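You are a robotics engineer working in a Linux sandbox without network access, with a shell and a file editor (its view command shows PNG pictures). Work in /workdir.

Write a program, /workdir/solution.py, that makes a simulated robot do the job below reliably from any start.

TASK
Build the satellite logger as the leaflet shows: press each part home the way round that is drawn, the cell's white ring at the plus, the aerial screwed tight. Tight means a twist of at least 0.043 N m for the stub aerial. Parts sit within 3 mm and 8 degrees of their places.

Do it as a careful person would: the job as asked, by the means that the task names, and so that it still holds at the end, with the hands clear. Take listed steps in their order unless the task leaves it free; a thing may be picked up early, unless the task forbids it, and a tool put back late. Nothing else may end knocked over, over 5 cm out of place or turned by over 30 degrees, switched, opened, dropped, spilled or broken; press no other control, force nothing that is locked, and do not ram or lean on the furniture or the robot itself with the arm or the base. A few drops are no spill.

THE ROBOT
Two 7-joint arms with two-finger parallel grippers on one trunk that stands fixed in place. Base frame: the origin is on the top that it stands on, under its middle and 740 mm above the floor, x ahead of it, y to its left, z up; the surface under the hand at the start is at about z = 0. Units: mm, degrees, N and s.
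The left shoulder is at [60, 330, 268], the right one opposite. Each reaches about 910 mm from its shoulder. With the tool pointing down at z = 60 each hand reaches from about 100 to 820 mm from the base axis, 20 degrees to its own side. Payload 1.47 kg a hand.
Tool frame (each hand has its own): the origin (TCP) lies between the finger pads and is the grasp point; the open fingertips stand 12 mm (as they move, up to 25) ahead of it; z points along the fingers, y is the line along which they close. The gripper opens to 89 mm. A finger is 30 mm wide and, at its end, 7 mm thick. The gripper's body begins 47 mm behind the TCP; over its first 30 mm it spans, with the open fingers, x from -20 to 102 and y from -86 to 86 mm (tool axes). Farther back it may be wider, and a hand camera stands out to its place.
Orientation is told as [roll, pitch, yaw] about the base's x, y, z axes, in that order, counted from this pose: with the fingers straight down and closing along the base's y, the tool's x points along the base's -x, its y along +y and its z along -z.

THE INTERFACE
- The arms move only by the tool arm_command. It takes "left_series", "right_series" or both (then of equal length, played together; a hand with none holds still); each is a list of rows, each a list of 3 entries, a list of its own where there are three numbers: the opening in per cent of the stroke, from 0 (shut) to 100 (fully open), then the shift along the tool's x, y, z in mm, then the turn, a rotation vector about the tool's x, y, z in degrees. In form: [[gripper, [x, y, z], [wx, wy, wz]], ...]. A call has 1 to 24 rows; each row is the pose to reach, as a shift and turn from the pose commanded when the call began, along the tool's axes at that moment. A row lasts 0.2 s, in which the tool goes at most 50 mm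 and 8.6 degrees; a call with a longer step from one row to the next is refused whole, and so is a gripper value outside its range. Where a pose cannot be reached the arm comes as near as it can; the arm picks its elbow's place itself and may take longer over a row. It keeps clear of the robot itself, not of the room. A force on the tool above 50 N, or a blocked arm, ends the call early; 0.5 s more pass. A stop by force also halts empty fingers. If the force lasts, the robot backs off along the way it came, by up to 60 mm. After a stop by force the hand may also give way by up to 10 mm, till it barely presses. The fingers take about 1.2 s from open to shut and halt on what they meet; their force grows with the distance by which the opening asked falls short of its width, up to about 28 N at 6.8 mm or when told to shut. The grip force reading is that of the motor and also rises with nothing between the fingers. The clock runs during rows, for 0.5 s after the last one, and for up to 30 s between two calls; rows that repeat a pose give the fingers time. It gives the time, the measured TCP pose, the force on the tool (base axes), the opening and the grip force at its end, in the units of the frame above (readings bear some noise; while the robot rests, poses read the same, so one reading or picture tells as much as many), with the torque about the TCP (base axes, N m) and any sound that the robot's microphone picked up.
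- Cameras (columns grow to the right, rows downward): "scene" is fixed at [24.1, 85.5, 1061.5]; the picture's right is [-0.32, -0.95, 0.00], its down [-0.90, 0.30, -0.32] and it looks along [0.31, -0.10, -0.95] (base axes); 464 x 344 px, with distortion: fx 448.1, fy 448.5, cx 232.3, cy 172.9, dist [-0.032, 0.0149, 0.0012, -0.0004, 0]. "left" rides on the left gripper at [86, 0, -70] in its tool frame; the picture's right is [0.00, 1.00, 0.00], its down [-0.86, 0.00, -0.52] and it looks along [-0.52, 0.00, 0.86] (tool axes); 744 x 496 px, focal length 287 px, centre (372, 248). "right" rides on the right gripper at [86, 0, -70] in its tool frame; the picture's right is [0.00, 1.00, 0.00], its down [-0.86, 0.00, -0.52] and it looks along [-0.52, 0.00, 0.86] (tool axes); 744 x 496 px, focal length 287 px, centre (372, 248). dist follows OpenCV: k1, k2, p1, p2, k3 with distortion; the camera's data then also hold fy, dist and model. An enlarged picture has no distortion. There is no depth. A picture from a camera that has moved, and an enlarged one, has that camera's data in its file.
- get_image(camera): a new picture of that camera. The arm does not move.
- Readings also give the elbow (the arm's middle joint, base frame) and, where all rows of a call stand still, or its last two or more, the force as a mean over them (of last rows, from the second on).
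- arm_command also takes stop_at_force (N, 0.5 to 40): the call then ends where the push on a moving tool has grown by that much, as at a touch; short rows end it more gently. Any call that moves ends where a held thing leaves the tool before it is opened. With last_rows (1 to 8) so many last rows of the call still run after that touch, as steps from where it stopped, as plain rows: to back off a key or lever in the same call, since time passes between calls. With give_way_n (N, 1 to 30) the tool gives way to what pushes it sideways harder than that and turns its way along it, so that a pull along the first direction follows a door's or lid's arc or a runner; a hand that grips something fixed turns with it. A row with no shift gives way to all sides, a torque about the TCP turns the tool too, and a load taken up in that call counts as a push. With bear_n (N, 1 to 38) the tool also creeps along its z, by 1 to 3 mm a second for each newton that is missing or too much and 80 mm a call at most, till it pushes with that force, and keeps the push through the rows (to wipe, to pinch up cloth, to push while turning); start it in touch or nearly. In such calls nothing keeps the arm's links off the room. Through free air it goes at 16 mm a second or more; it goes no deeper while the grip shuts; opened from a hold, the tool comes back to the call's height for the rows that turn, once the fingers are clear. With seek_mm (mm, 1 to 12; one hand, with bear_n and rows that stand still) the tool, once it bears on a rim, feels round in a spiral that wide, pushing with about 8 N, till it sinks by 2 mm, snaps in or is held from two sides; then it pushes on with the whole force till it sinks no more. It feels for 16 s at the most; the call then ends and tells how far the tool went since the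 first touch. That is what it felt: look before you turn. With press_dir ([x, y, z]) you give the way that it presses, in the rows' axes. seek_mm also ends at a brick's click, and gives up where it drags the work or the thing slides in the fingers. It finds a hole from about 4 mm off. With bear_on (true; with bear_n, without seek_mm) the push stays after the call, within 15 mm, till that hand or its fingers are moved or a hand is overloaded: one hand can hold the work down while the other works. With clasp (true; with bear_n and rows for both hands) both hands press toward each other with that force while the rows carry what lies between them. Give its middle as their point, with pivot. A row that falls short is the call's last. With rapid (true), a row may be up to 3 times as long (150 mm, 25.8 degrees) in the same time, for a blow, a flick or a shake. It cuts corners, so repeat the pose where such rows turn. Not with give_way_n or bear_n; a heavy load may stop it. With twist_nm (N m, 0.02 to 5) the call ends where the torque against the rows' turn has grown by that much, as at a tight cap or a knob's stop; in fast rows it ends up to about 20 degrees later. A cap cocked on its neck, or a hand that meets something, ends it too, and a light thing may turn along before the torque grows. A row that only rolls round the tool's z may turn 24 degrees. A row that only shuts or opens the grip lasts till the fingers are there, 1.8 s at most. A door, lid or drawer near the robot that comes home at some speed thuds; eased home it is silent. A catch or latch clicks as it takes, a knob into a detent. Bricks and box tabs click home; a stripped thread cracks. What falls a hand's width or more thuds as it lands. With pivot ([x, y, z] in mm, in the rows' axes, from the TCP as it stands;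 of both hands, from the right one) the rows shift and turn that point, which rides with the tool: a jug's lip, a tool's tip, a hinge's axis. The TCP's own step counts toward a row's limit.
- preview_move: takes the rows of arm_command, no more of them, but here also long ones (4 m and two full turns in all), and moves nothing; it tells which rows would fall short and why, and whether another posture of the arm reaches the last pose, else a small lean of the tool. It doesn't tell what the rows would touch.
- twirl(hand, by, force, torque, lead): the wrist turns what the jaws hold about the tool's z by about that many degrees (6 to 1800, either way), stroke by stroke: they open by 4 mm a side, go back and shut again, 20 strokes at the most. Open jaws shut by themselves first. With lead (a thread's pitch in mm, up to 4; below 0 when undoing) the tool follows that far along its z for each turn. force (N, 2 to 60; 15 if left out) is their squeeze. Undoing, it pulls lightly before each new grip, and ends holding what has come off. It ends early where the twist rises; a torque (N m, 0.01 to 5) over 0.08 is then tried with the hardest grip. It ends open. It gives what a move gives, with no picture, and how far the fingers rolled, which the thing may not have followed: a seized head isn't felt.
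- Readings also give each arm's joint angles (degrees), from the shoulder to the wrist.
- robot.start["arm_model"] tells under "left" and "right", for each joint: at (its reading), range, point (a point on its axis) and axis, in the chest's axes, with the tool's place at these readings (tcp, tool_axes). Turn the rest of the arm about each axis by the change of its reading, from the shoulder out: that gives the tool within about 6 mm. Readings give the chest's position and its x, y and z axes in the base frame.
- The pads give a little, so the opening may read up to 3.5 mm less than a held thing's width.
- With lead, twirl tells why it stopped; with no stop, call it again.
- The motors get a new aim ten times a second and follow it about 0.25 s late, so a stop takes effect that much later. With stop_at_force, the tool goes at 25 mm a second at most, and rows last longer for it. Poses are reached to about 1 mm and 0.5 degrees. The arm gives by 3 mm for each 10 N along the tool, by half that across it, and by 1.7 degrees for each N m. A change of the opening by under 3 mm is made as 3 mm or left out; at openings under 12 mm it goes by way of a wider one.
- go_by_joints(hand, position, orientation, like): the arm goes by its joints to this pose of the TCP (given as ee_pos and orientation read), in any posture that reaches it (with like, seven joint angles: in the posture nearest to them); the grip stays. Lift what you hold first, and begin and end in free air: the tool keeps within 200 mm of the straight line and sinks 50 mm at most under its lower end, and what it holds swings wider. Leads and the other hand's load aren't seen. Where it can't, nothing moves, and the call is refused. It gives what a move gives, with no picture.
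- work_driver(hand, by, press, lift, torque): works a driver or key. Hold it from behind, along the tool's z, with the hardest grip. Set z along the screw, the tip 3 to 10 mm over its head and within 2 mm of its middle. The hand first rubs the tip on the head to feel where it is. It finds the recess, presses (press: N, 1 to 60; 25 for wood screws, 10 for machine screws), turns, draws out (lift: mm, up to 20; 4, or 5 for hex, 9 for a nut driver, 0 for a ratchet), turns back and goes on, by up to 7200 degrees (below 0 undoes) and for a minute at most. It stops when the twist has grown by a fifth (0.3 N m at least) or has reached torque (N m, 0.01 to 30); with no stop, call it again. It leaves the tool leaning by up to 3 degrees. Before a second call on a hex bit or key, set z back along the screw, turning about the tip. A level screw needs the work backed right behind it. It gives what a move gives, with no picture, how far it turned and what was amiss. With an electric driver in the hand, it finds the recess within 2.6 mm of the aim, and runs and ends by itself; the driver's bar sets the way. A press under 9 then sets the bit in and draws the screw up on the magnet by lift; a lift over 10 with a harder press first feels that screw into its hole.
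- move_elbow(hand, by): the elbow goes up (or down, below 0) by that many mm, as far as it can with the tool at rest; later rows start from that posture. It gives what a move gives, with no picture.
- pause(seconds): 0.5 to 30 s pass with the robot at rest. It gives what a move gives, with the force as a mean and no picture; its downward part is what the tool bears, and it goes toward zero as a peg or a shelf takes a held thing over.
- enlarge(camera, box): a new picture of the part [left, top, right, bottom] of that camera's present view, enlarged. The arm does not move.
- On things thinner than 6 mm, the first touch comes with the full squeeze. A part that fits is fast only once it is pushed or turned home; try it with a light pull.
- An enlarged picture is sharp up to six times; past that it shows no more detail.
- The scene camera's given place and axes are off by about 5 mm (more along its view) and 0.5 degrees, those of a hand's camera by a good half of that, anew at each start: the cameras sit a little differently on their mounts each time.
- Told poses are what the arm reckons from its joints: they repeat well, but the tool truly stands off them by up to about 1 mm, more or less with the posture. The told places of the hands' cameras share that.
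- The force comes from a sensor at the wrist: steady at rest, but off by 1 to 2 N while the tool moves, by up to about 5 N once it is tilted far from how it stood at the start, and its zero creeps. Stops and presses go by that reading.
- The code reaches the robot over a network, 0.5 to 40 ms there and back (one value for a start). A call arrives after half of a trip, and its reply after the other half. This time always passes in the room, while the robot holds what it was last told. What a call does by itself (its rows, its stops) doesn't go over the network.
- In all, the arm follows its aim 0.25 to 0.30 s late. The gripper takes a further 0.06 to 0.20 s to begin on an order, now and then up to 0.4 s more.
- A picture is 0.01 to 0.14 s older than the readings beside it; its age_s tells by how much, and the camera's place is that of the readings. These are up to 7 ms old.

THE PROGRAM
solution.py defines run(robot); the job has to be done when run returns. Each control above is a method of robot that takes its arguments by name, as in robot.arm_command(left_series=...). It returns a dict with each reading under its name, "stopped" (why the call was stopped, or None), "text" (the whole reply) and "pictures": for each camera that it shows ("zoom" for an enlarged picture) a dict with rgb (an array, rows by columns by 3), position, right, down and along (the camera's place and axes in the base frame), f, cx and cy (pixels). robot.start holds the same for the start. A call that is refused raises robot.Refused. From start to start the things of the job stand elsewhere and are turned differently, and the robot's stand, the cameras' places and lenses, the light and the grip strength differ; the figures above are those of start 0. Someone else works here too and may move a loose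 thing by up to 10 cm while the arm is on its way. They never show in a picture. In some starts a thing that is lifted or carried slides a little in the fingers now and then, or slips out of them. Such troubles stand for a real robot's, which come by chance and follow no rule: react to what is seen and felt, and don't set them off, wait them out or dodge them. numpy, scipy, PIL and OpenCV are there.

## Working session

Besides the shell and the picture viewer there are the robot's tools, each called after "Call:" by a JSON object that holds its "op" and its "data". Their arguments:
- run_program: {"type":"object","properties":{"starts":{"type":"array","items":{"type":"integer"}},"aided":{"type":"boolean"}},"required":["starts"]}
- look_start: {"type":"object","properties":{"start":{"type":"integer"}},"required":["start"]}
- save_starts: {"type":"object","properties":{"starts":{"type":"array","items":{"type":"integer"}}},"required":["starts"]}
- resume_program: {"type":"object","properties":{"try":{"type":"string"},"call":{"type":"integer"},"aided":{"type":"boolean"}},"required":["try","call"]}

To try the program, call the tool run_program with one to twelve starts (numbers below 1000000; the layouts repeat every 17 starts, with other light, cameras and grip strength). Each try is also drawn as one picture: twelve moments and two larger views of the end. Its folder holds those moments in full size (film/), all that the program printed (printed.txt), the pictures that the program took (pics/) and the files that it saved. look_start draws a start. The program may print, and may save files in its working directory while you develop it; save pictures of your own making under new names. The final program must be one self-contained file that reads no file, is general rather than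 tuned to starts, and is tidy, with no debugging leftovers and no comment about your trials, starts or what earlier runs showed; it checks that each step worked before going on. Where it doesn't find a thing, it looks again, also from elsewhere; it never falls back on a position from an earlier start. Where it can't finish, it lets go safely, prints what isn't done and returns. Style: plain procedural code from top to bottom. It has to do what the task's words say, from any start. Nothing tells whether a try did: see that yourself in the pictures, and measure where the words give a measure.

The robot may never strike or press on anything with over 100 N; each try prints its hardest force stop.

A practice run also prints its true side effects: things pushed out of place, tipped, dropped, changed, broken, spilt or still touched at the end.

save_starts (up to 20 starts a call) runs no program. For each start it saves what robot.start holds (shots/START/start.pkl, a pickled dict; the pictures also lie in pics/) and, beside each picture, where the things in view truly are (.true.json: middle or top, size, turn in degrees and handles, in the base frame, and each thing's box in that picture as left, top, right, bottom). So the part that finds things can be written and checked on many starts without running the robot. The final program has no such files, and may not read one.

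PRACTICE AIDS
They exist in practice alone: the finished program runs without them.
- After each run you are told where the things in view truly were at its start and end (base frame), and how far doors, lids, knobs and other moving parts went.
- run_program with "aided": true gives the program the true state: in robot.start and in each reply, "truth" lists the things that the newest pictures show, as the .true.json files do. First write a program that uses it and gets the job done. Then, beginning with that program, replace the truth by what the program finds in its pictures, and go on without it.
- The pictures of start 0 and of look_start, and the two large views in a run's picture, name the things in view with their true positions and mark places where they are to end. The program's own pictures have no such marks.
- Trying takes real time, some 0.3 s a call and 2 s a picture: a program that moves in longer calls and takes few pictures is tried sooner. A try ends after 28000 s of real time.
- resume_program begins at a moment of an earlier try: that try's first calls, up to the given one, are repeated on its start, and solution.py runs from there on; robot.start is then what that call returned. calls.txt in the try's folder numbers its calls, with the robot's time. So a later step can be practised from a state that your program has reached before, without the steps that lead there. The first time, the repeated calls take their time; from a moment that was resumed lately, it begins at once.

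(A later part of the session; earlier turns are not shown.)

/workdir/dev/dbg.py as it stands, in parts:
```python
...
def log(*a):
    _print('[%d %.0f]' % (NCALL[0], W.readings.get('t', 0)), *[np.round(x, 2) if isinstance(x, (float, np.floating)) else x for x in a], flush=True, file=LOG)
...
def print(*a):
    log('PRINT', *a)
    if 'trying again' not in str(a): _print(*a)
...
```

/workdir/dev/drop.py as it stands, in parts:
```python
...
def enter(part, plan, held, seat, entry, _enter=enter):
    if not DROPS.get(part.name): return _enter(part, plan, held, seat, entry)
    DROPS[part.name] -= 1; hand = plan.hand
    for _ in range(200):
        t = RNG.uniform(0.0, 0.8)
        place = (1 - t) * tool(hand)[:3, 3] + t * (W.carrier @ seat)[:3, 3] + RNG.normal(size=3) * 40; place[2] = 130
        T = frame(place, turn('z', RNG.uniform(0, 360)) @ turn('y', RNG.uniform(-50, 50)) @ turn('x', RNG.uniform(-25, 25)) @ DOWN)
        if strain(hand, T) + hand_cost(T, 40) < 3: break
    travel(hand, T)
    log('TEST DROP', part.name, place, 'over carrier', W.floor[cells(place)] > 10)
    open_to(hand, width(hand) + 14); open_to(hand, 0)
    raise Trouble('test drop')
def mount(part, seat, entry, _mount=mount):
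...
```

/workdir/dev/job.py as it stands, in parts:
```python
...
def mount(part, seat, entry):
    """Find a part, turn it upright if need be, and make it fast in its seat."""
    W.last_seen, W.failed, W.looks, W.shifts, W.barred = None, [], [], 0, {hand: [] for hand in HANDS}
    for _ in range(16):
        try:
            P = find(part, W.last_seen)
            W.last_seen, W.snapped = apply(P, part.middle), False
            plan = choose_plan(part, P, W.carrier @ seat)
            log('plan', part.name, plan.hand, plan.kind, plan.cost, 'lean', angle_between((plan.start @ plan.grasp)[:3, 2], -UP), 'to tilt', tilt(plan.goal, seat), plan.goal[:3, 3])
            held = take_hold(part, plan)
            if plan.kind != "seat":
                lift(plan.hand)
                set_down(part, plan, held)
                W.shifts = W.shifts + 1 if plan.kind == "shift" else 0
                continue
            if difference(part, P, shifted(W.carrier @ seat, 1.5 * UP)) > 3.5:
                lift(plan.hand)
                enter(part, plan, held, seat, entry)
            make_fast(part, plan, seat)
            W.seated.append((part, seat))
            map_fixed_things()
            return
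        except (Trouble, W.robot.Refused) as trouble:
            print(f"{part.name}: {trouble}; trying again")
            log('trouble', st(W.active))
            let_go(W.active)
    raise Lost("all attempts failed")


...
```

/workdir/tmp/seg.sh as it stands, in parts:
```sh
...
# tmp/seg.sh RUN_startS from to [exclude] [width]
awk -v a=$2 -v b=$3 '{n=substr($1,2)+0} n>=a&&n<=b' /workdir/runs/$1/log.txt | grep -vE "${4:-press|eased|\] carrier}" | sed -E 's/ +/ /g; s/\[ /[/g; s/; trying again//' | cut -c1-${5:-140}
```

```bash
cd /workdir; cat > tmp/d.sh <<'EOF'
#!/bin/bash
# story of a run in brief: tmp/d.sh 042_start89 FROM TO
awk -v a=${2:-0} -v b=${3:-99999} '{n=substr($1,2)+0} n>=a&&n<=b' /workdir/runs/$1/log.txt | grep -E "PRINT|TEST|plan|inspect|survey|DONE|  ! .*(stopped|reach)" | grep -v "test drop" | python3 -c "
import sys,re
for l in sys.stdin:
    l=re.sub(r'^\[(\d+) \d+\]',r'\1',l.strip()); l=re.sub(r'(\d)\.\d+(?=[ \]])',lambda m:m[0] if 0 else m[0],l)
    l=re.sub(r'\[([^\]]*)\]',lambda m:'['+' '.join(str(round(float(x))) for x in m[1].split())+']',l)
    l=re.sub(r'survey.*','SURVEY',l); l=re.sub(r'inspect \w+ \[[^\]]*\]','see',l); l=re.sub(r'(tilt|lean) (\d+)\.\d+',r'\1 \2',l)
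    print(re.sub(' +',' ',l.replace('; trying again','').replace('PRINT ','').replace('share ',''))[:110],end=' | ' if 'DONE' not in l and 'TEST' not in l else '\n')
print()"
EOF
tmp/d.sh 042_start89; echo; tmp/d.sh 042_start90
```

```text
56 SURVEY | 69 see [59 191 7] 0.81 0.44 tilt 0 | 69 plan controller left shift 7.82 lean 45 to tilt 0 [369 138 16] | 75 ! arm_command None left hand out of reach, approached as far as the arm can: row 3 (row 3: the arm would me | 77 ! arm_command None left hand out of reach, approached as far as the arm can: row 2 (row 2: the arm would me | 78 ! arm_command None left hand out of reach, approached as far as the arm can: row 1 (row 1: the arm would me | 79 ! arm_command None left hand out of reach, approached as far as the arm can: row 1 (row 1: the arm would me | 80 ! arm_command None left hand out of reach, approached as far as the arm can: row 1 (row 1: the arm would me | 81 ! arm_command None left hand out of reach, approached as far as the arm can: row 1 (row 1: the arm would me | 81 controller: the hand did not get to its place | 95 see [59 193 7] 0.73 0.54 tilt 0 | 95 plan controller left shift 8.92 lean 30 to tilt 0 [369 138 16] | 132 see [366 139 15] 0.67 0.83 tilt 0 | 132 plan controller left seat 1.1 lean 0 to tilt 0 [438 -52 42] | 145 TEST DROP controller [348 29 130] over carrier True
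158 see [334 28 35] 0.33 0.26 tilt 91 | 186 SURVEY | 195 see [413 46 37] 0.81 0.82 tilt 178 | 195 plan controller right turn 20.58 lean 58 to tilt 75 [415 -155 33] | 228 see [423 -162 14] 0.66 0.72 tilt 44 | 228 plan controller right turn 5.32 lean 39 to tilt 0 [430 -158 16] | 264 see [430 -157 15] 0.63 0.83 tilt 0 | 264 plan controller right seat 1.02 lean 0 to tilt 0 [438 -52 42] | 278 TEST DROP controller [475 -89 130] over carrier True
291 see [443 -57 35] 0.25 0.27 tilt 91 | 319 SURVEY | 331 see [502 -194 6] 0.76 0.87 tilt 178 | 331 plan controller right turn 22.75 lean 39 to tilt 75 [435 -340 35] | 366 see [442 -348 15] 0.65 0.82 tilt 46 | 366 plan controller right turn 5.38 lean 41 to tilt 0 [437 -185 16] | 405 see [436 -186 15] 0.67 0.84 tilt 0 | 405 plan controller right seat 1.01 lean 0 to tilt 0 [438 -52 42] | 439 DONE controller
450 see [146 -182 10] 0.76 0.23 tilt 43 | 450 plan encoder right seat 2.17 lean 43 to tilt 0 [329 21 42] | 484 DONE encoder
498 see [225 -447 16] 0.79 0.32 tilt 0 | 498 plan knob right shift 4.99 lean 15 to tilt 0 [285 -202 8] | 516 ! arm_command stopped in row 1 (right hand): the held thing left the tool; the commanded pose is now the m | 516 knob: the hand did not get to its place | 530 see [293 -198 16] 0.73 0.39 tilt 0 | 530 plan knob right seat 0.94 lean 0 to tilt 0 [329 21 54] | 544 TEST DROP knob [253 -223 130] over carrier False
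557 see [257 -236 5] 0.21 0.32 tilt 20 | 586 SURVEY | 596 see [305 -189 15] 0.57 0.37 tilt 86 | 596 plan knob right turn 10.54 lean 56 to tilt 0 [314 -149 13] | 602 knob: it no longer lies where it was | 615 see [325 -209 24] 0.05 0.0 tilt 120 | 643 SURVEY | 652 see [388 -200 15] 0.55 0.3 tilt 87 | 652 plan knob right turn 11.32 lean 42 to tilt 0 [346 -151 18] | 692 see [347 -152 16] 0.74 0.37 tilt 0 | 692 plan knob right seat 0.77 lean 0 to tilt 0 [329 21 54] | 708 TEST DROP knob [331 -40 130] over carrier True
721 see [364 -35 40] 0.54 0.41 tilt 87 | 721 plan knob right turn 10.43 lean 57 to tilt 0 [330 -150 14] | 757 see [331 -150 16] 0.76 0.41 tilt 0 | 757 plan knob right seat 0.79 lean 0 to tilt 0 [329 21 54] | 771 TEST DROP knob [372 -135 130] over carrier False
784 see [353 -163 15] 0.51 0.37 tilt 88 | 812 SURVEY | 821 see [352 -163 15] 0.66 0.34 tilt 87 | 821 plan knob right turn 11.41 lean 57 to tilt 0 [330 -150 13] | 860 see [332 -150 16] 0.76 0.4 tilt 0 | 860 plan knob right seat 0.77 lean 0 to tilt 0 [329 21 54] | 903 DONE knob
914 see [323 -382 35] 0.8 0.84 tilt 0 | 914 plan aerial right seat 0.68 lean 0 to tilt 0 [253 -36 38] | 928 TEST DROP aerial [251 -115 130] over carrier False
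941 see [307 -82 25] 0.08 0.71 tilt 52 | 970 SURVEY | 979 see [304 -162 14] 0.75 0.91 tilt 89 | 979 plan aerial left turn 7.62 lean 54 to tilt 0 [262 -146 8] | 993 ! go_by_joints stopped (left hand): the held thing left the tool; the commanded pose is now the measured o | 993 aerial: the arm did not get through | 1004 see [318 -94 34] 0.1 0.08 tilt 62 | 1033 SURVEY | 1042 see [250 -124 14] 0.71 0.93 tilt 89 | 1042 plan aerial right turn 7.78 lean 29 to tilt 0 [314 -150 8] | 1047 aerial: it no longer lies where it was | 1060 see [250 -124 14] 0.77 0.94 tilt 89 | 1060 plan aerial left turn 9.21 lean 44 to tilt 0 [384 107 8] | 1103 see [384 106 34] 0.84 0.74 tilt 0 | 1103 plan aerial left seat 0.61 lean 0 to tilt 0 [253 -36 38] | 1117 ! go_by_joints stopped (left hand): the held thing left the tool; the commanded pose is now the measured  | 1117 aerial: the arm did not get through | 1129 see [279 -42 38] 0.48 0.91 tilt 89 | 1157 SURVEY | 1166 see [280 -42 38] 0.52 0.94 tilt 89 | 1178 see [27 422 43] 0.02 -0.42 tilt 33 | 1180 aerial: the arm has no way there | 1192 see [280 -42 38] 0.48 0.94 tilt 89 | 1220 SURVEY | 1229 see [244 107 9] 0.31 0.7 tilt 92 | 1242 see [328 -382 35] 0.36 0.47 tilt 11 | 1251 see [322 17 65] 0.24 0.39 tilt 33 | 1260 see [490 -3 30] 0.29 0.59 tilt 92 | 1287 SURVEY | 1296 see [449 -52 37] 0.28 0.32 tilt 84 | 1305 see [485 -55 28] 0.28 0.57 tilt 87 | 1314 see [247 106 12] 0.35 0.66 tilt 87 | 1325 see [322 -378 35] 0.38 0.44 tilt 10 | 1334 see [253 -310 17] 0.23 0.37 tilt 30 | 1342 see [486 -61 30] 0.2 0.09 tilt 90 | 1350 see [490 0 33] 0.24 0.15 tilt 90 | 1359 see [327 19 76] 0.31 0.37 tilt 13 | 1388 SURVEY | 1401 see [28 426 47] 0.03 -0.45 tilt 26 | 1401 aerial: no hand can look at it | 1404 aerial: the arm has no way there | 1416 see [280 -42 38] 0.49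 0.94 tilt 89 | 1444 SURVEY | 1453 see [245 107 9] 0.31 0.7 tilt 92 | 1466 see [328 -382 35] 0.37 0.45 tilt 11 | 1475 see [488 -37 34] 0.25 0.44 tilt 120 | 1483 see [490 -6 26] 0.27 0.43 tilt 86 | 1510 SURVEY | 1522 see [455 -57 30] 0.15 0.24 tilt 99 | 1531 see [260 108 10] 0.36 0.62 tilt 95 | 1543 see [321 -385 35] 0.4 0.42 tilt 8 | 1553 see [333 179 13] 0.13 0.37 tilt 12 | 1562 see [488 -40 31] 0.39 0.53 tilt 90 | 1570 see [490 -4 32] 0.27 0.25 tilt 98 | 1579 see [355 17 32] 0.15 0.37 tilt 106 | 1607 SURVEY | 1616 see [18 545 -5] 0.11 0.08 tilt 96 | 1616 aerial: no hand can look at it | 1619 aerial: the arm has no way there | 1632 see [280 -42 38] 0.53 0.93 tilt 89 | 1632 plan aerial right shift 14.18 lean 0 to tilt 89 [291 -142 14] | 1641 ! arm_command stopped in row 3 (right hand): the held thing left the tool; the commanded pose is now the  | 1641 aerial: it did not come up | 1646 ! arm_command stopped in row 19 (right hand): the force on the tool changed by as much as was asked; the  | 1659 see [278 -65 0] 0.12 0.34 tilt 105 | 1687 SURVEY | 1696 see [246 109 13] 0.34 0.68 tilt 89 | 1707 see [322 -378 35] 0.4 0.44 tilt 10 | 1715 see [485 -63 32] 0.24 0.03 tilt 89 | 1725 see [487 -27 31] 0.38 0.55 tilt 89 | 1752 SURVEY | 1761 see [451 -58 44] 0.18 0.34 tilt 111 | 1771 see [245 107 9] 0.31 0.7 tilt 91 | 1780 see [250 178 21] 0.13 0.17 tilt 18 | 1794 see [252 -242 13] 0.22 0.4 tilt 12 | 1805 see [486 -40 34] 0.25 0.47 tilt 121 | 1818 see [485 -52 32] 0.25 0.07 tilt 89 | 1827 see [326 22 73] 0.37 0.47 tilt 8 | 1855 SURVEY | 1864 see [27 544 14] 0.07 0.01 tilt 63 | 1864 aerial: no hand can look at it | 1879 see [301 -82 20] 0.09 0.52 tilt 93 | 1907 SURVEY | 1919 see [260 108 10] 0.35 0.62 tilt 95 | 1931 see [320 -384 34] 0.38 0.43 tilt 9 | 1939 see [487 -35 34] 0.17 0.47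 tilt 126 | 1949 see [489 0 30] 0.28 0.58 tilt 95 | 1976 SURVEY | 1988 see [415 -104 16] 0.24 0.05 tilt 115 | 1997 see [261 108 9] 0.36 0.61 tilt 101 | 2009 see [252 -244 14] 0.19 0.28 tilt 11 | 2020 see [328 -384 35] 0.37 0.43 tilt 11 | 2029 see [485 -51 29] 0.28 0.58 tilt 92 | 2039 see [489 -3 33] 0.23 0.07 tilt 90 | 2049 see [442 -61 43] 0.26 -0.16 tilt 13 | 2078 SURVEY | 2091 see [27 421 43] 0.03 -0.42 tilt 33 | 2101 see [102 512 -13] 0.15 0.02 tilt 112 | 2112 see [245 107 9] 0.33 0.68 tilt 93 | 2123 see [323 -378 34] 0.38 0.43 tilt 11 | 2132 see [254 252 18] 0.16 0.31 tilt 15 | 2140 see [251 179 32] 0.2 0.65 tilt 8 | 2148 see [328 248 8] 0.24 0.19 tilt 107 | 2156 see [486 -45 29] 0.2 0.09 tilt 90 | 2164 see [488 -11 31] 0.26 0.26 tilt 92 | 2174 see [277 -41 38] 0.52 0.95 tilt 89 | 2183 see [364 18 32] 0.28 0.17 tilt 90 | 2192 see [488 8 17] 0.21 0.18 tilt 78 | 2192 FAILED aerial it is nowhere to be seen | 2192 DONE aerial


56 SURVEY | 66 see [204 103 15] 0.64 0.75 tilt 0 | 66 plan controller left seat 1.41 lean 0 to tilt 0 [333 13 42] | 84 TEST DROP controller [226 148 130] over carrier False
97 see [225 123 18] 0.84 0.77 tilt 146 | 97 plan controller left turn 18.41 lean 46 to tilt 75 [381 106 26] | 135 see [384 110 14] 0.73 0.71 tilt 44 | 135 plan controller left turn 5.25 lean 39 to tilt 0 [386 107 16] | 175 see [387 107 15] 0.74 0.8 tilt 0 | 175 plan controller left seat 0.98 lean 0 to tilt 0 [333 13 42] | 190 TEST DROP controller [435 74 130] over carrier False
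203 see [437 96 15] 0.67 0.78 tilt 0 | 203 plan controller left seat 1.0 lean 0 to tilt 0 [333 13 42] | 236 DONE controller
249 see [221 -271 18] 0.8 0.66 tilt 111 | 249 plan encoder right shift 16.72 lean 30 to tilt 111 [428 -228 19] | 283 see [428 -232 18] 0.81 0.74 tilt 111 | 283 plan encoder right turn 10.89 lean 21 to tilt 44 [428 -232 16] | 317 see [429 -230 18] 0.76 0.64 tilt 43 | 317 plan encoder right seat 1.89 lean 43 to tilt 0 [269 -99 42] | 350 DONE encoder
360 see [402 -385 16] 0.7 0.38 tilt 0 | 360 plan knob right seat 0.79 lean 0 to tilt 0 [268 -101 54] | 377 TEST DROP knob [373 -331 130] over carrier False
390 see [366 -331 16] 0.57 0.3 tilt 89 | 390 plan knob right turn 11.17 lean 49 to tilt 0 [429 -229 15] | 424 see [430 -232 16] 0.72 0.4 tilt 0 | 424 plan knob right seat 0.78 lean 0 to tilt 0 [268 -101 54] | 440 TEST DROP knob [483 -216 130] over carrier False
453 see [495 -209 8] 0.58 -0.12 tilt 88 | 481 SURVEY | 489 see [552 176 14] 0.23 0.04 tilt 84 | 502 see [494 -208 8] 0.59 -0.07 tilt 87 | 511 see [330 -392 -1] 0.15 0.31 tilt 24 | 523 see [292 249 18] 0.46 0.66 tilt 91 | 532 see [234 54 21] 0.17 0.2 tilt 151 | 541 see [233 -96 26] 0.34 0.02 tilt 91 | 569 SURVEY | 581 see [23 452 20] 0.0 0.37 tilt 88 | 591 see [104 503 19] 0.14 -0.0 tilt 83 | 603 see [128 -39 4] 0.32 0.1 tilt 90 | 613 see [331 -379 -2] 0.19 0.31 tilt 18 | 621 see [261 187 15] 0.21 0.31 tilt 25 | 630 see [231 -70 24] 0.25 0.04 tilt 93 | 642 see [255 -117 37] 0.16 0.21 tilt 19 | 652 see [234 55 16] 0.21 0.32 tilt 36 | 680 SURVEY | 692 see [491 -206 -1] 0.45 -0.06 tilt 89 | 701 see [331 104 20] 0.51 0.15 tilt 87 | 714 see [293 249 19] 0.43 0.68 tilt 114 | 723 see [249 177 18] 0.17 0.24 tilt 22 | 737 see [241 -317 8] 0.23 0.3 tilt 42 | 746 see [245 -101 35] 0.3 0.18 tilt 8 | 759 see [239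 45 24] 0.12 0.2 tilt 16 | 769 see [234 -72 13] 0.2 0.12 tilt 36 | 783 see [234 -193 16] 0.23 0.36 tilt 48 | 783 FAILED knob it is nowhere to be seen | 783 DONE knob
792 see [323 -383 35] 0.81 0.87 tilt 0 | 792 plan aerial right seat 0.7 lean 0 to tilt 0 [330 -173 38] | 808 TEST DROP aerial [294 -351 130] over carrier False
821 see [323 -383 36] 0.55 0.45 tilt 0 | 821 plan aerial right seat 0.69 lean 0 to tilt 0 [330 -173 38] | 833 aerial: the fingers did not close on it | 847 see [327 -385 35] 0.38 0.46 tilt 10 | 874 SURVEY | 885 see [378 -352 14] 0.72 0.91 tilt 89 | 885 plan aerial right turn 7.0 lean 44 to tilt 0 [369 -352 8] | 889 aerial: it no longer lies where it was | 903 see [378 -353 15] 0.72 0.93 tilt 89 | 903 plan aerial right turn 9.04 lean 49 to tilt 0 [369 -356 8] | 941 see [370 -355 35] 0.82 0.76 tilt 0 | 941 plan aerial right seat 0.63 lean 0 to tilt 0 [330 -173 38] | 976 DONE aerial
```

```bash
cd /workdir; ls; wc -l dev/*.py; cat tmp/mk.py; cat tmp/ed.py
```

```text
dev
dev_bak_037
dev_bak_039
dev_bak_040
pics
runs
shots
solution.py
start0
tmp
    42 dev/base.py
    19 dev/carr.py
    18 dev/close.py
     7 dev/data.py
    39 dev/dbg.py
    22 dev/drop.py
   197 dev/eye.py
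   171 dev/find.py
    17 dev/grip.py
   271 dev/job.py
   124 dev/kin.py
    17 dev/leaf.py
   108 dev/models.py
   221 dev/mot.py
    61 dev/mot0.py
    67 dev/off.py
   201 dev/plan.py
    14 dev/res.py
    21 dev/set.py
    34 dev/sheet.py
    28 dev/t1.py
    26 dev/t10.py
    11 dev/t11.py
    37 dev/t12.py
    38 dev/t13.py
    23 dev/t14.py
    28 dev/t2.py
    11 dev/t3.py
    44 dev/t4.py
    24 dev/t5.py
    40 dev/t6.py
    49 dev/t7.py
   132 dev/t8.py
    16 dev/t9.py
   335 dev/vis.py
   109 dev/world.py
  2622 total
import sys, pickle, numpy as np
args=sys.argv[1:]; state=''
if args and args[0].startswith('runs/'):
    name,_,done=args.pop(0).partition(':')
    st=pickle.load(open(f'/workdir/{name}/dump.pkl','rb'))[0]; st.pop('loose'); st.pop('seated',0); st.pop('parked',0)
    np.set_printoptions(precision=6,threshold=100000)
    state='\narray=np.array\nSTATE='+repr(st)+f'\nDONE={done or 0}\n'
names=['kin','vis','models','world','mot','plan','eye']+args
open('/workdir/solution.py','w').write(''.join(open(f'/workdir/dev/{n}.py').read() for n in names)+state)
def sub(f, a, b):
    f='/workdir/dev/'+f+'.py'; s=open(f).read(); assert s.count(a)==1, (f,s.count(a),a); open(f,'w').write(s.replace(a,b))
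```

```bash
cd /workdir; cat dev/find.py
```

```text
# ---------------------------------------------------------------- finding the parts

def over_floor(view, image, area, height):
    """What an image of the view shows at a height above the table, the mat or the carrier, cell by cell."""
    return sum((W.floor[area] == level) * from_above(view, image, area, level + height) for level in (0, MAT_TOP, BOARD_TOP))


def assembly(carrier=CARRIER_FITTINGS):
    """A model of the carrier and the parts that sit on it, as pairs of model and pose."""
    return [(model, W.carrier @ T) for model, T in [(carrier, np.eye(4))] + W.seated]


def contrast(view):
    """Image of how much each pixel stands out from those around it; what stands on the carrier does not count."""
    image = ((cv2.absdiff(view.balanced, cv2.medianBlur(view.balanced, 55)).max(-1) - np.float32(15)) / 25).clip(0, 1)
    for model, T in assembly():
        image[silhouette(model, T, view, 1.5)] = 0
    return image


def cue(part, view, area):
    """Map of how much the view stands out in the part's colours; for the knob, of its dark top in a bright ring."""
    colours = set(part.colours) - {"black", "slate", "glass", "olive", "metal", "gold"}
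    found = over_floor(view, contrast(view) * np.max([likeness(view, colour) for colour in colours], axis=0).clip(0.25), area, 7)
    if part.name == "knob":
        grey = over_floor(view, view.rgb[..., 1].astype(np.float32), area, 16)
        ring = cv2.circle(np.zeros((15, 15), np.uint8), (7, 7), 7, 1)
        found += grown((cv2.erode(grown(grey, 1), ring) - grown(grey, 3)).clip(0, 30), 4) / 10
    return found


def blended(map_of):
    """One map out of those that map_of(view, area) makes of the wide views; the nearest view counts most."""
    area, total, weight = window(W.mat[:3, 3], 620), 0, 1e-9
    for view in W.views:
        seen = over_floor(view, 1 - silhouette(*view.blockers[0], view, 3).astype(np.float32), area, 7) > 0.99
        nearness = seen * (400 / np.linalg.norm(GRID[area] - view.pose[:3, 3], axis=-1)) ** 8
        total, weight = total + nearness * map_of(view, area), weight + nearness
    result = np.zeros(CELLS, np.float32)
    result[area] = total / weight * (weight > 1e-2)
    return cv2.GaussianBlur(result * ((W.fixed <= MAT_TOP) | (W.floor > MAT_TOP)), (0, 0), 5)


def spots(merit):
    """The places on the floor where a map has its peaks, each with its merit, the best first."""
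    peaks = (merit == grown(merit, 12)) & (merit > 0.05) & (GRID[..., 0] > 0)
    found = zip(GRID[peaks] + W.floor[peaks][:, None] * UP, merit[peaks])
    return sorted((spot for spot in found if not emptied(spot[0])), key=lambda spot: -spot[1])


def rotations(part, step):
    """Orientations in which a part may lie, about step degrees apart."""
    slants = np.arange(0, 181, 1.5 * step)
    tilts = [turn("y", slant) for slant in slants]
    if not part.round:
        tilts += [turn(axis, sign * slant) for axis, sign in (("y", -1), ("x", 1), ("x", -1)) for slant in slants[1:-1]]
    return [turn("z", yaw) @ R for R in tilts for yaw in range(0, 1 if part.round and abs(R[2, 2]) > 0.99 else 360, step)]


def forms(part, step):
    """The models that the part may show as, each with its orientations."""
    turns = rotations(part, step)
    return [(part, turns)] + [(model, [R for R in turns if abs(angle_between(R[2], UP) - slant) < 1]) for model, slant in GUISES if model.name == part.name]


def colour_share(model, T, views):
    """How much (-1 to 1) of what the views should show of the model has its colours."""
    area = np.mean([sum(areas.sum() for _, _, areas in visible_faces(model, T, view)) for view in views])
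    return agreement(model, [T], views)[0] / max(area, 1)


def rough_fits(part, place, merit):
    """How well the part fits into the wide views near a place, and where; the knob is too small and plain for that."""
    views = nearest_views(W.views, place + 10 * UP, 3)
    if part.name == "knob":
        yield merit, place + part.middle
    for model, turns in forms(part, 30) if len(views) > 1 and part.name != "knob" else ():
        T = search(model.rough, views, place, turns, (0, 6), 2, min(0.7 * part.size, 26))[0][1]
        T, share = refine(model.rough, polish(model.rough, T, views, (2, 2, 2, 10, 10, 10), 4), views, (3, 2.5, 2), (2, 2, 2, 6, 6, 6))
        yield share + (colour_share(model.rough, T, views) + merit) / 4, apply(T, part.middle)


def sightings(part, on_carrier):
    """The places, on the carrier or off it, where the wide views show something like the part, the likeliest first."""
    hints, places = [hint for hint in spots(blended(partial(cue, part))) if (hint[0][2] > MAT_TOP) == on_carrier], []
    found = [entry for hint in hints[:6 if on_carrier else 16] for entry in rough_fits(part, *hint)]
    for view in W.views:
        view.maps.clear()
    for _, place in sorted(found, key=lambda entry: -entry[0]):
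        if not emptied(place) and not mounted(place) and all(np.linalg.norm(place - earlier) > 15 for earlier in places):
            places.append(place)
    return places


def emptied(place):
    """Whether a part has been taken from the place since the wide views were made."""
    return any(np.linalg.norm((place - middle)[:2]) < 14 for middle in W.taken)


def mounted(place):
    """Whether the place lies within a part that is already in its seat."""
    return any((np.abs(apply(np.linalg.inv(W.carrier @ seat), place) - part.grip.middle) < part.grip.half.clip(6)).all() for part, seat in W.seated)


def difference(part, A, B):
    """How far (mm) the part's corners lie apart in two poses, at the most; a round part is taken by its axis."""
    points = np.outer(part.hull[:, 2], UP) if part.round else part.hull
    return np.linalg.norm(apply(A, points) - apply(B, points), axis=1).max()


def fit(part, views, place, radius):
    """The model and pose of the part near a place on the floor that explain the views best, and the shares of its edges and colours seen."""
    results, blockers = [], assembly() if place[2] > MAT_TOP else []
    for model, turns in forms(part, 15):
        picks = []
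        for _, T in search(model.rough, views, place, turns, (0, 5, 10), 1.6, radius):
            if len(picks) < 8 and all(difference(part, T, pick) > 9 for pick in picks):
                picks.append(T)
        for T in picks:
            T = polish(model.rough, T, views, (1.5, 1.5, 2, 8, 8, 6))
            for reaches in ((2, 2, 1.5, 1.2), (1.2, 1, 0.7, 0.6)):
                T, share = refine(model, T, views, reaches, (2, 2, 2, 6, 6, 6), blockers=blockers)
            results.append((model, T, share, colour_share(model, T, views)))
    return max(results, key=lambda result: sum(result[2:]))


def inspect(part, place, radius):
    """Look closely at a place and map it; the part's pose if it lies there."""
    ground = np.r_[place[:2], W.floor[cells(place)]]
    views = look_closely(ground + 10 * UP, 50)
    W.guise, P, share, colours = fit(part, views, ground, radius)
    log('inspect', part.name, place, apply(P, part.middle), 'share', share, colours, 'tilt', angle_between(P[:3, 2], UP))
    if share < 0.52 or share + colours / 2 < 0.65 or mounted(apply(P, part.middle)):
        return None
    W.taken.append(apply(P, part.middle))
    under = window(W.taken[-1], 14)
    W.loose[under] = 0
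    map_low_things(views, window(ground, 45), 2, [(part, P)])
    if apply(P, part.hull)[:, 2].min() > ground[2] + 1.5:  # it hides the nest that it sits in
        W.loose[under] = np.maximum(W.loose[under], ground[2] + 0.5)
    if part.name == "aerial" and P[2, 2] > 0.9:
        stamp(W.loose, CUP, shifted(P, 2 * UP))
    return P


def newcomers(part):
    """The places where something in the part's colours has turned up between the last two surveys."""
    before, now = W.contrasts[-2:]
    merit = (now - grown(before, 3)).clip(0) * (0.3 + blended(partial(cue, part)) / (now + 0.05))
    return [place for place, strength in spots(merit) if strength > 0.25]


def places_to_look(part, last_seen):
    """Places with how far off each may be: where the part was last or seems to be, then what new surveys suggest."""
    near = np.clip(0.6 * part.size, 12, 26)
    yield from product(sightings(part, False)[:4], [near]) if last_seen is None else [(last_seen, 32)]
    for count in (2, 3, 5):
        survey()
        yield from product(newcomers(part)[:2], [near + 5])
        for on_carrier in (False, True):
            yield from product(sightings(part, on_carrier)[:count], [near])


def find(part, last_seen):
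    for place, radius in places_to_look(part, last_seen):
        P = inspect(part, place, radius)
        if P is not None:
            return P
    raise Lost("it is nowhere to be seen")
```

```bash
cd /workdir; cat dev/job.py
```

```text
# ---------------------------------------------------------------- handling a part

SLIDES = (0, 3, 6, -3)
SWINGS = (0, -4, 4, -10, 10, -17, 17)
SEARCH = ((0, 0), (0, 0), (1.3, 0), (-1.3, 0), (0, 1.3), (0, -1.3), (2.6, 0), (-2.6, 0), (0, 0))


def squared(part, held):
    """A pose in the hand as the flat pads leave it: square to them and half way between them."""
    axis = held[:3, np.abs(held[1, :3]).argmax()]
    R = Rotation.align_vectors([[0, np.sign(axis[1]), 0]], [axis])[0].as_matrix()
    middle = apply(held, part.grip.middle)
    return shifted(about(middle, R) @ held, [0, -middle[1], 0])


def take_hold(part, plan):
    """Shut the fingers on the part as planned; gives its pose in the hand."""
    hand = plan.hand
    open_to(hand, plan.opening)
    travel(hand, plan.start @ plan.grasp @ frame([0, 0, -22]))
    view = look(hand, apply(plan.start, part.middle), 0.5 * part.size + 22)
    P, share = refine(W.guise, plan.start, [view], (2, 2, 1.5, 1, 0.6), (1.5, 1.5, 0.5, 1, 1, 2), blockers=assembly(CARRIER_ROUGH))
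    log('pre', sb(plan.start, P), share)
    W.failed += [P @ plan.grasp, P @ plan.grasp @ FLIP]
    if share < 0.38:
        raise Trouble("it no longer lies where it was")
    settle(hand, P @ plan.grasp @ frame([0, 0, -7]))
    move(hand, P @ plan.grasp, stride=3, stop_at_force=8)
    log('at', sb(P @ plan.grasp, tool(hand)), st(hand))
    if step_between(tool(hand), P @ plan.grasp)[2] > 2:
        raise Trouble("the fingers met something")
    open_to(hand, 0)
    log('shut', st(hand), plan.size)
    if not (holds(hand) if plan.kind == "shift" else -3.5 < width(hand) - plan.size < 2):
        open_to(hand, plan.opening)
        raise Trouble("the fingers did not close on it")
    del W.failed[-2:]
    return squared(part, np.linalg.inv(tool(hand)) @ P)


def lift(hand):
    if shift(hand, 25 * UP, stride=10) or not holds(hand):
        raise Trouble("it did not come up")


def measure_held(hand, part, held, view, slides=(0,)):
    """The part's pose in the hand as the view shows it. One view shows depth badly, so only the given slides are tried."""
    slender, T, held, results = part.name == "aerial", tool(hand), squared(part, held), []
    for aside, down, swing_by in [(0, 0, 0)] if slender else product((0, -3, 3), slides, SWINGS):
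        start = T @ frame([aside, 0, down]) @ about(apply(held, part.middle), turn("y", swing_by)) @ held
        freedom = (2, 0.5, 0.05, 0.05, 1.5 if swing_by else 0.1, 0.04)
        P, share = refine(part, start, [view], (2.5, 2, 1.5, 1, 0.6, 0.6), freedom, T[:3, :3])
        unlikely = 0.01 * abs(down) + 0.008 * abs(swing_by) + 0.02 * difference(part, P, T @ held)
        results.append((share + 0.7 * colour_share(part, P, [view]) - unlikely, share, np.linalg.inv(T) @ P))
    _, share, measured = max(results, key=lambda result: result[0])
    log('held', sb(np.eye(4), measured @ np.linalg.inv(held)), 'mid', apply(measured, part.middle) - apply(held, part.middle), share, 'plain', results[0][1])
    if not holds(hand) or share < (0.15 if slender else 0.3):
        raise Trouble("it is not in the hand as it should be")
    return measured


def lower_to_touch(hand, depth):
    """Lower the hand in small steps until what it holds rests on something."""
    zero = force(hand)
    for _ in range(int(depth / 0.8)):
        if shift(hand, -0.8 * UP) or (force(hand) - zero)[2] > 1.2:
            return


def set_down(part, plan, held):
    hand = plan.hand
    travel(hand, shifted(plan.goal @ np.linalg.inv(held), 16 * UP))
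    if plan.kind == "turn" and not face_down(part, plan.start):
        held = measure_held(hand, part, held, look(hand, apply(tool(hand) @ held, part.middle), 0.5 * part.size + 22), SLIDES)
    settle(hand, shifted(plan.goal @ np.linalg.inv(held), 2.5 * UP))
    lower_to_touch(hand, 7)
    log('down', sb(plan.goal, tool(hand) @ held), st(hand))
    W.last_seen = apply(tool(hand) @ held, part.middle)
    open_to(hand, 2 * np.abs(apply(held, part.hull)[:, 1]).max() + 8)
    move(hand, tool(hand) @ frame([0, 0, -25]))


def press(hand, aim, limit, rim=np.inf):
    """Push straight down over a point, giving way sideways, until something snaps or the push has reached the limit (N).

    A hard stop above the height rim ends the push early. Gives the height of the first touch.
    """
    zero, asked, touch = force(hand), tool(hand)[:3, 3], None
    inward = unit(np.array([60, 330 * SIDE[hand]]) - aim[:2])
    for _ in range(24):
        load, here = force(hand) - zero, tool(hand)[:3, 3]
        touch = here[2] + load[2] / 30 if touch is None and load[2] > 2 else touch
        if W.snapped or load[2] > limit - 2 or here[2] < aim[2] - 4 or (load[2] > 12 and here[2] > max(rim, touch - 0.8)):
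            break
        down = min(3.0 if touch is None else 2.2, (limit - load[2]) / 2.4)
        sideways = 0.6 * (aim[:2] - here[:2]) if touch is None else (load[:2] + down * inward) / 6
        stopped = command(hand, [np.r_[np.r_[sideways, -down] @ tool(hand)[:3, :3], 0, 0, 0]])["stopped"]
        asked = tool(hand)[:3, 3] if stopped else asked + np.r_[sideways, -down]
        log('  press', np.round(tool(hand)[:3, 3] - aim, 1), np.round(force(hand) - zero, 1))
        if stopped:
            break
    shift(hand, 0.85 * (tool(hand)[:3, 3] - asked), stride=6)
    log('  eased', np.round(tool(hand)[:3, 3] - aim, 1), np.round(force(hand) - zero, 1))
    return touch


def gap_at_seat(hand, part, seat):
    """How far the part stands above its seat, as the hand's camera shows it; infinite if it is not in the seat."""
    goal = W.carrier @ seat
    view = look(hand, apply(goal, part.middle), 50)
    sight_carrier(view, [(part, goal), (part, shifted(goal, 5 * UP))])
    goal = W.carrier @ seat
    P, share = max((refine(part, shifted(goal, lift * UP), [view], (2, 1.5, 1, 0.6, 0.6), (0.4, 0.4, 4, 2, 2, 2)) for lift in (0, 2.5, 5, 7.5)),
                   key=lambda result: result[1])
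    log('gap', sb(goal, P), share)
    return P[2, 3] - goal[2, 3] if share > 0.4 else np.inf


def enter(part, plan, held, seat, entry):
    """Bring the part over its seat and push it in, at least so far that it stays there.

    Where it stands up on the rim, that tells how far it reaches out of the hand; it is then aimed anew.
    """
    hand, local, slides = plan.hand, np.linalg.inv(W.carrier) @ plan.goal, SLIDES
    travel(hand, shifted(W.carrier @ local @ np.linalg.inv(held), (entry + 12) * UP))
    for offset in SEARCH:
        view = look(hand, apply(W.carrier @ local, part.middle * (part.name != "aerial")) + 8 * UP, 50)
        held = measure_held(hand, part, held, view, slides)
        if not sight_carrier(view, [(part, tool(hand) @ held)]):
            survey()
            travel(hand, shifted(W.carrier @ local @ np.linalg.inv(held), (entry + 12) * UP))
            continue
        home = W.carrier @ local @ np.linalg.inv(held) @ frame([*offset, 0])
        settle(hand, shifted(home, (entry + 6) * UP))
        W.snapped = False
        touch = press(hand, home[:3, 3], 11 if part.name == "aerial" else 30, home[2, 3] + entry - 3)
        left, early = tool(hand)[2, 3] - home[2, 3], np.nan if touch is None else touch - home[2, 3] - entry
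        log('enter', part.name, offset, 'early', early, 'left', left, W.snapped)
        if W.snapped or left < entry - 3.5 + np.clip(early, 0, 1):
            return
        if early > -2 and left > entry + early - 1:
            held, slides = frame([0, 0, early]) @ held, (0,)
        shift(hand, 12 * UP)
    raise Trouble("it would not go into its seat")


def screw_tight(hand):
    """Twirl the aerial down its thread, then turn on by degrees; tells whether the wrist felt well over the twist asked for."""
    for _ in range(5):
        log('before twirl', joints(hand))
        stopped = call("twirl", hand=hand, by=720, force=15, torque=0.06, lead=0.7)["stopped"]
        W.opening[hand] = width(hand)
        log('twirl', st(hand), joints(hand))
        if width(hand) < 4:
            raise Trouble("it has left the fingers")
        if stopped:
            zero, twists = np.array(W.readings[hand + "_wrist_torque"]), [0, 0]
            open_to(hand, 0)
            while len(twists) < 10 and np.mean(twists[-2:]) < 0.075:
                command(hand, [[0, 0, 0, 0, 0, np.radians(3)]])
                twists.append((zero - W.readings[hand + "_wrist_torque"]) @ tool(hand)[:3, 2])
            log('twists', np.array(twists))
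            if np.mean(twists[-2:]) > 0.06:
                return True
    return False


def press_from_above(hand, part, seat):
    """Push the part home with the tips of the shut fingers."""
    goal = W.carrier @ seat
    T = frame([*goal[:2, 3], apply(goal, part.hull)[:, 2].max() + fingertip(0)], tool(hand)[:3, :3])
    move(hand, shifted(T, 22 * UP))
    open_to(hand, 0)
    settle(hand, shifted(T, 9 * UP))
    press(hand, T[:3, 3], 45)
    shift(hand, 15 * UP)
    open_to(hand, 45)


def make_fast(part, plan, seat):
    """Screw the part tight or push it home in its seat, let go of it, and see that it sits there."""
    hand = plan.hand
    fast = screw_tight(hand) if part.name == "aerial" else W.snapped
    open_to(hand, plan.size + 6)
    W.last_seen = apply(W.carrier @ seat, part.middle)
    shift(hand, 22 * UP)
    gap = gap_at_seat(hand, part, seat)
    if not fast and part.name != "aerial" and gap < np.inf:
        press_from_above(hand, part, seat)
        gap = gap_at_seat(hand, part, seat)
    if not (fast and gap < 2.5 if part.name == "aerial" else W.snapped or gap < 1.2):
        raise Trouble("it does not sit home")


def let_go(hand):
    """Get the hand clear after a mishap; what it still holds is laid on a bare place."""
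    if holds(hand):
        shift(hand, 25 * UP)
        for place, yaw in product(free_places(tool(hand)[:3, 3]), (0, 45, -45, 90, -90)):
            T = frame(place + 75 * UP, turn("z", yaw) @ tool(hand)[:3, :3])
            if strain(hand, T) + hand_cost(shifted(T, -40 * UP), width(hand) + 8) < 4:
                travel(hand, T)
                shift(hand, -65 * UP, stride=3, stop_at_force=6)
                break
    W.last_seen = tool(hand)[:3, 3] if W.opening[hand] == 0 else W.last_seen
    open_to(hand, max(W.opening[hand], width(hand) + 8))
    if tool(hand)[2, 3] < CRUISE - 10:
        move(hand, tool(hand) @ frame([0, 0, -25]))


def withdraw(hand):
    """Take the hand well clear of the work."""
    open_to(hand, max(W.opening[hand], width(hand) + 8))
    move(hand, hover(hand, tool(hand), 280))


def mount(part, seat, entry):
    """Find a part, turn it upright if need be, and make it fast in its seat."""
    W.last_seen, W.failed, W.looks, W.shifts, W.barred = None, [], [], 0, {hand: [] for hand in HANDS}
    for _ in range(16):
        try:
            P = find(part, W.last_seen)
            W.last_seen, W.snapped = apply(P, part.middle), False
            plan = choose_plan(part, P, W.carrier @ seat)
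            log('plan', part.name, plan.hand, plan.kind, plan.cost, 'lean', angle_between((plan.start @ plan.grasp)[:3, 2], -UP), 'to tilt', tilt(plan.goal, seat), plan.goal[:3, 3])
            held = take_hold(part, plan)
            if plan.kind != "seat":
                lift(plan.hand)
                set_down(part, plan, held)
                W.shifts = W.shifts + 1 if plan.kind == "shift" else 0
                continue
            if difference(part, P, shifted(W.carrier @ seat, 1.5 * UP)) > 3.5:
                lift(plan.hand)
                enter(part, plan, held, seat, entry)
            make_fast(part, plan, seat)
            W.seated.append((part, seat))
            map_fixed_things()
            return
        except (Trouble, W.robot.Refused) as trouble:
            print(f"{part.name}: {trouble}; trying again")
            log('trouble', st(W.active))
            let_go(W.active)
    raise Lost("all attempts failed")


def get_ready(robot):
    W.robot, W.readings, W.active, W.snapped, W.way_back = robot, dict(robot.start), "left", False, {}
    W.opening, W.correction = {hand: 88.8 for hand in HANDS}, {hand: np.eye(4) for hand in HANDS}
    W.carrier, W.seated, W.calibrated, W.contrasts, W.barred = None, [], [], [], {hand: [] for hand in HANDS}
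    scene = call("get_image", camera="scene")["pictures"]["scene"]
    W.mat = find_mat([make_view(scene, gain=white_balance([scene["rgb"]]))])
    W.leaflet, W.loose = W.mat @ frame([160, 0, 0]), np.zeros(CELLS, np.float32)
    map_fixed_things()
    W.parked = {hand: limbs(hand, posture(hand, parking_pose(hand))) for hand in HANDS}
    park("right")
    survey()


def run(robot):
    try:
        get_ready(robot)
        for name, seat, entry in STEPS[len(W.seated):]:
            mount(PARTS[name], seat, entry)
            log('DONE', name)
    except (Lost, Trouble, robot.Refused) as reason:
        print(f"Stopped: {reason}. Not done:", ", ".join(name for name, _, _ in STEPS[len(W.seated):]))
    finally:
        dump()
    withdraw(W.active)
```

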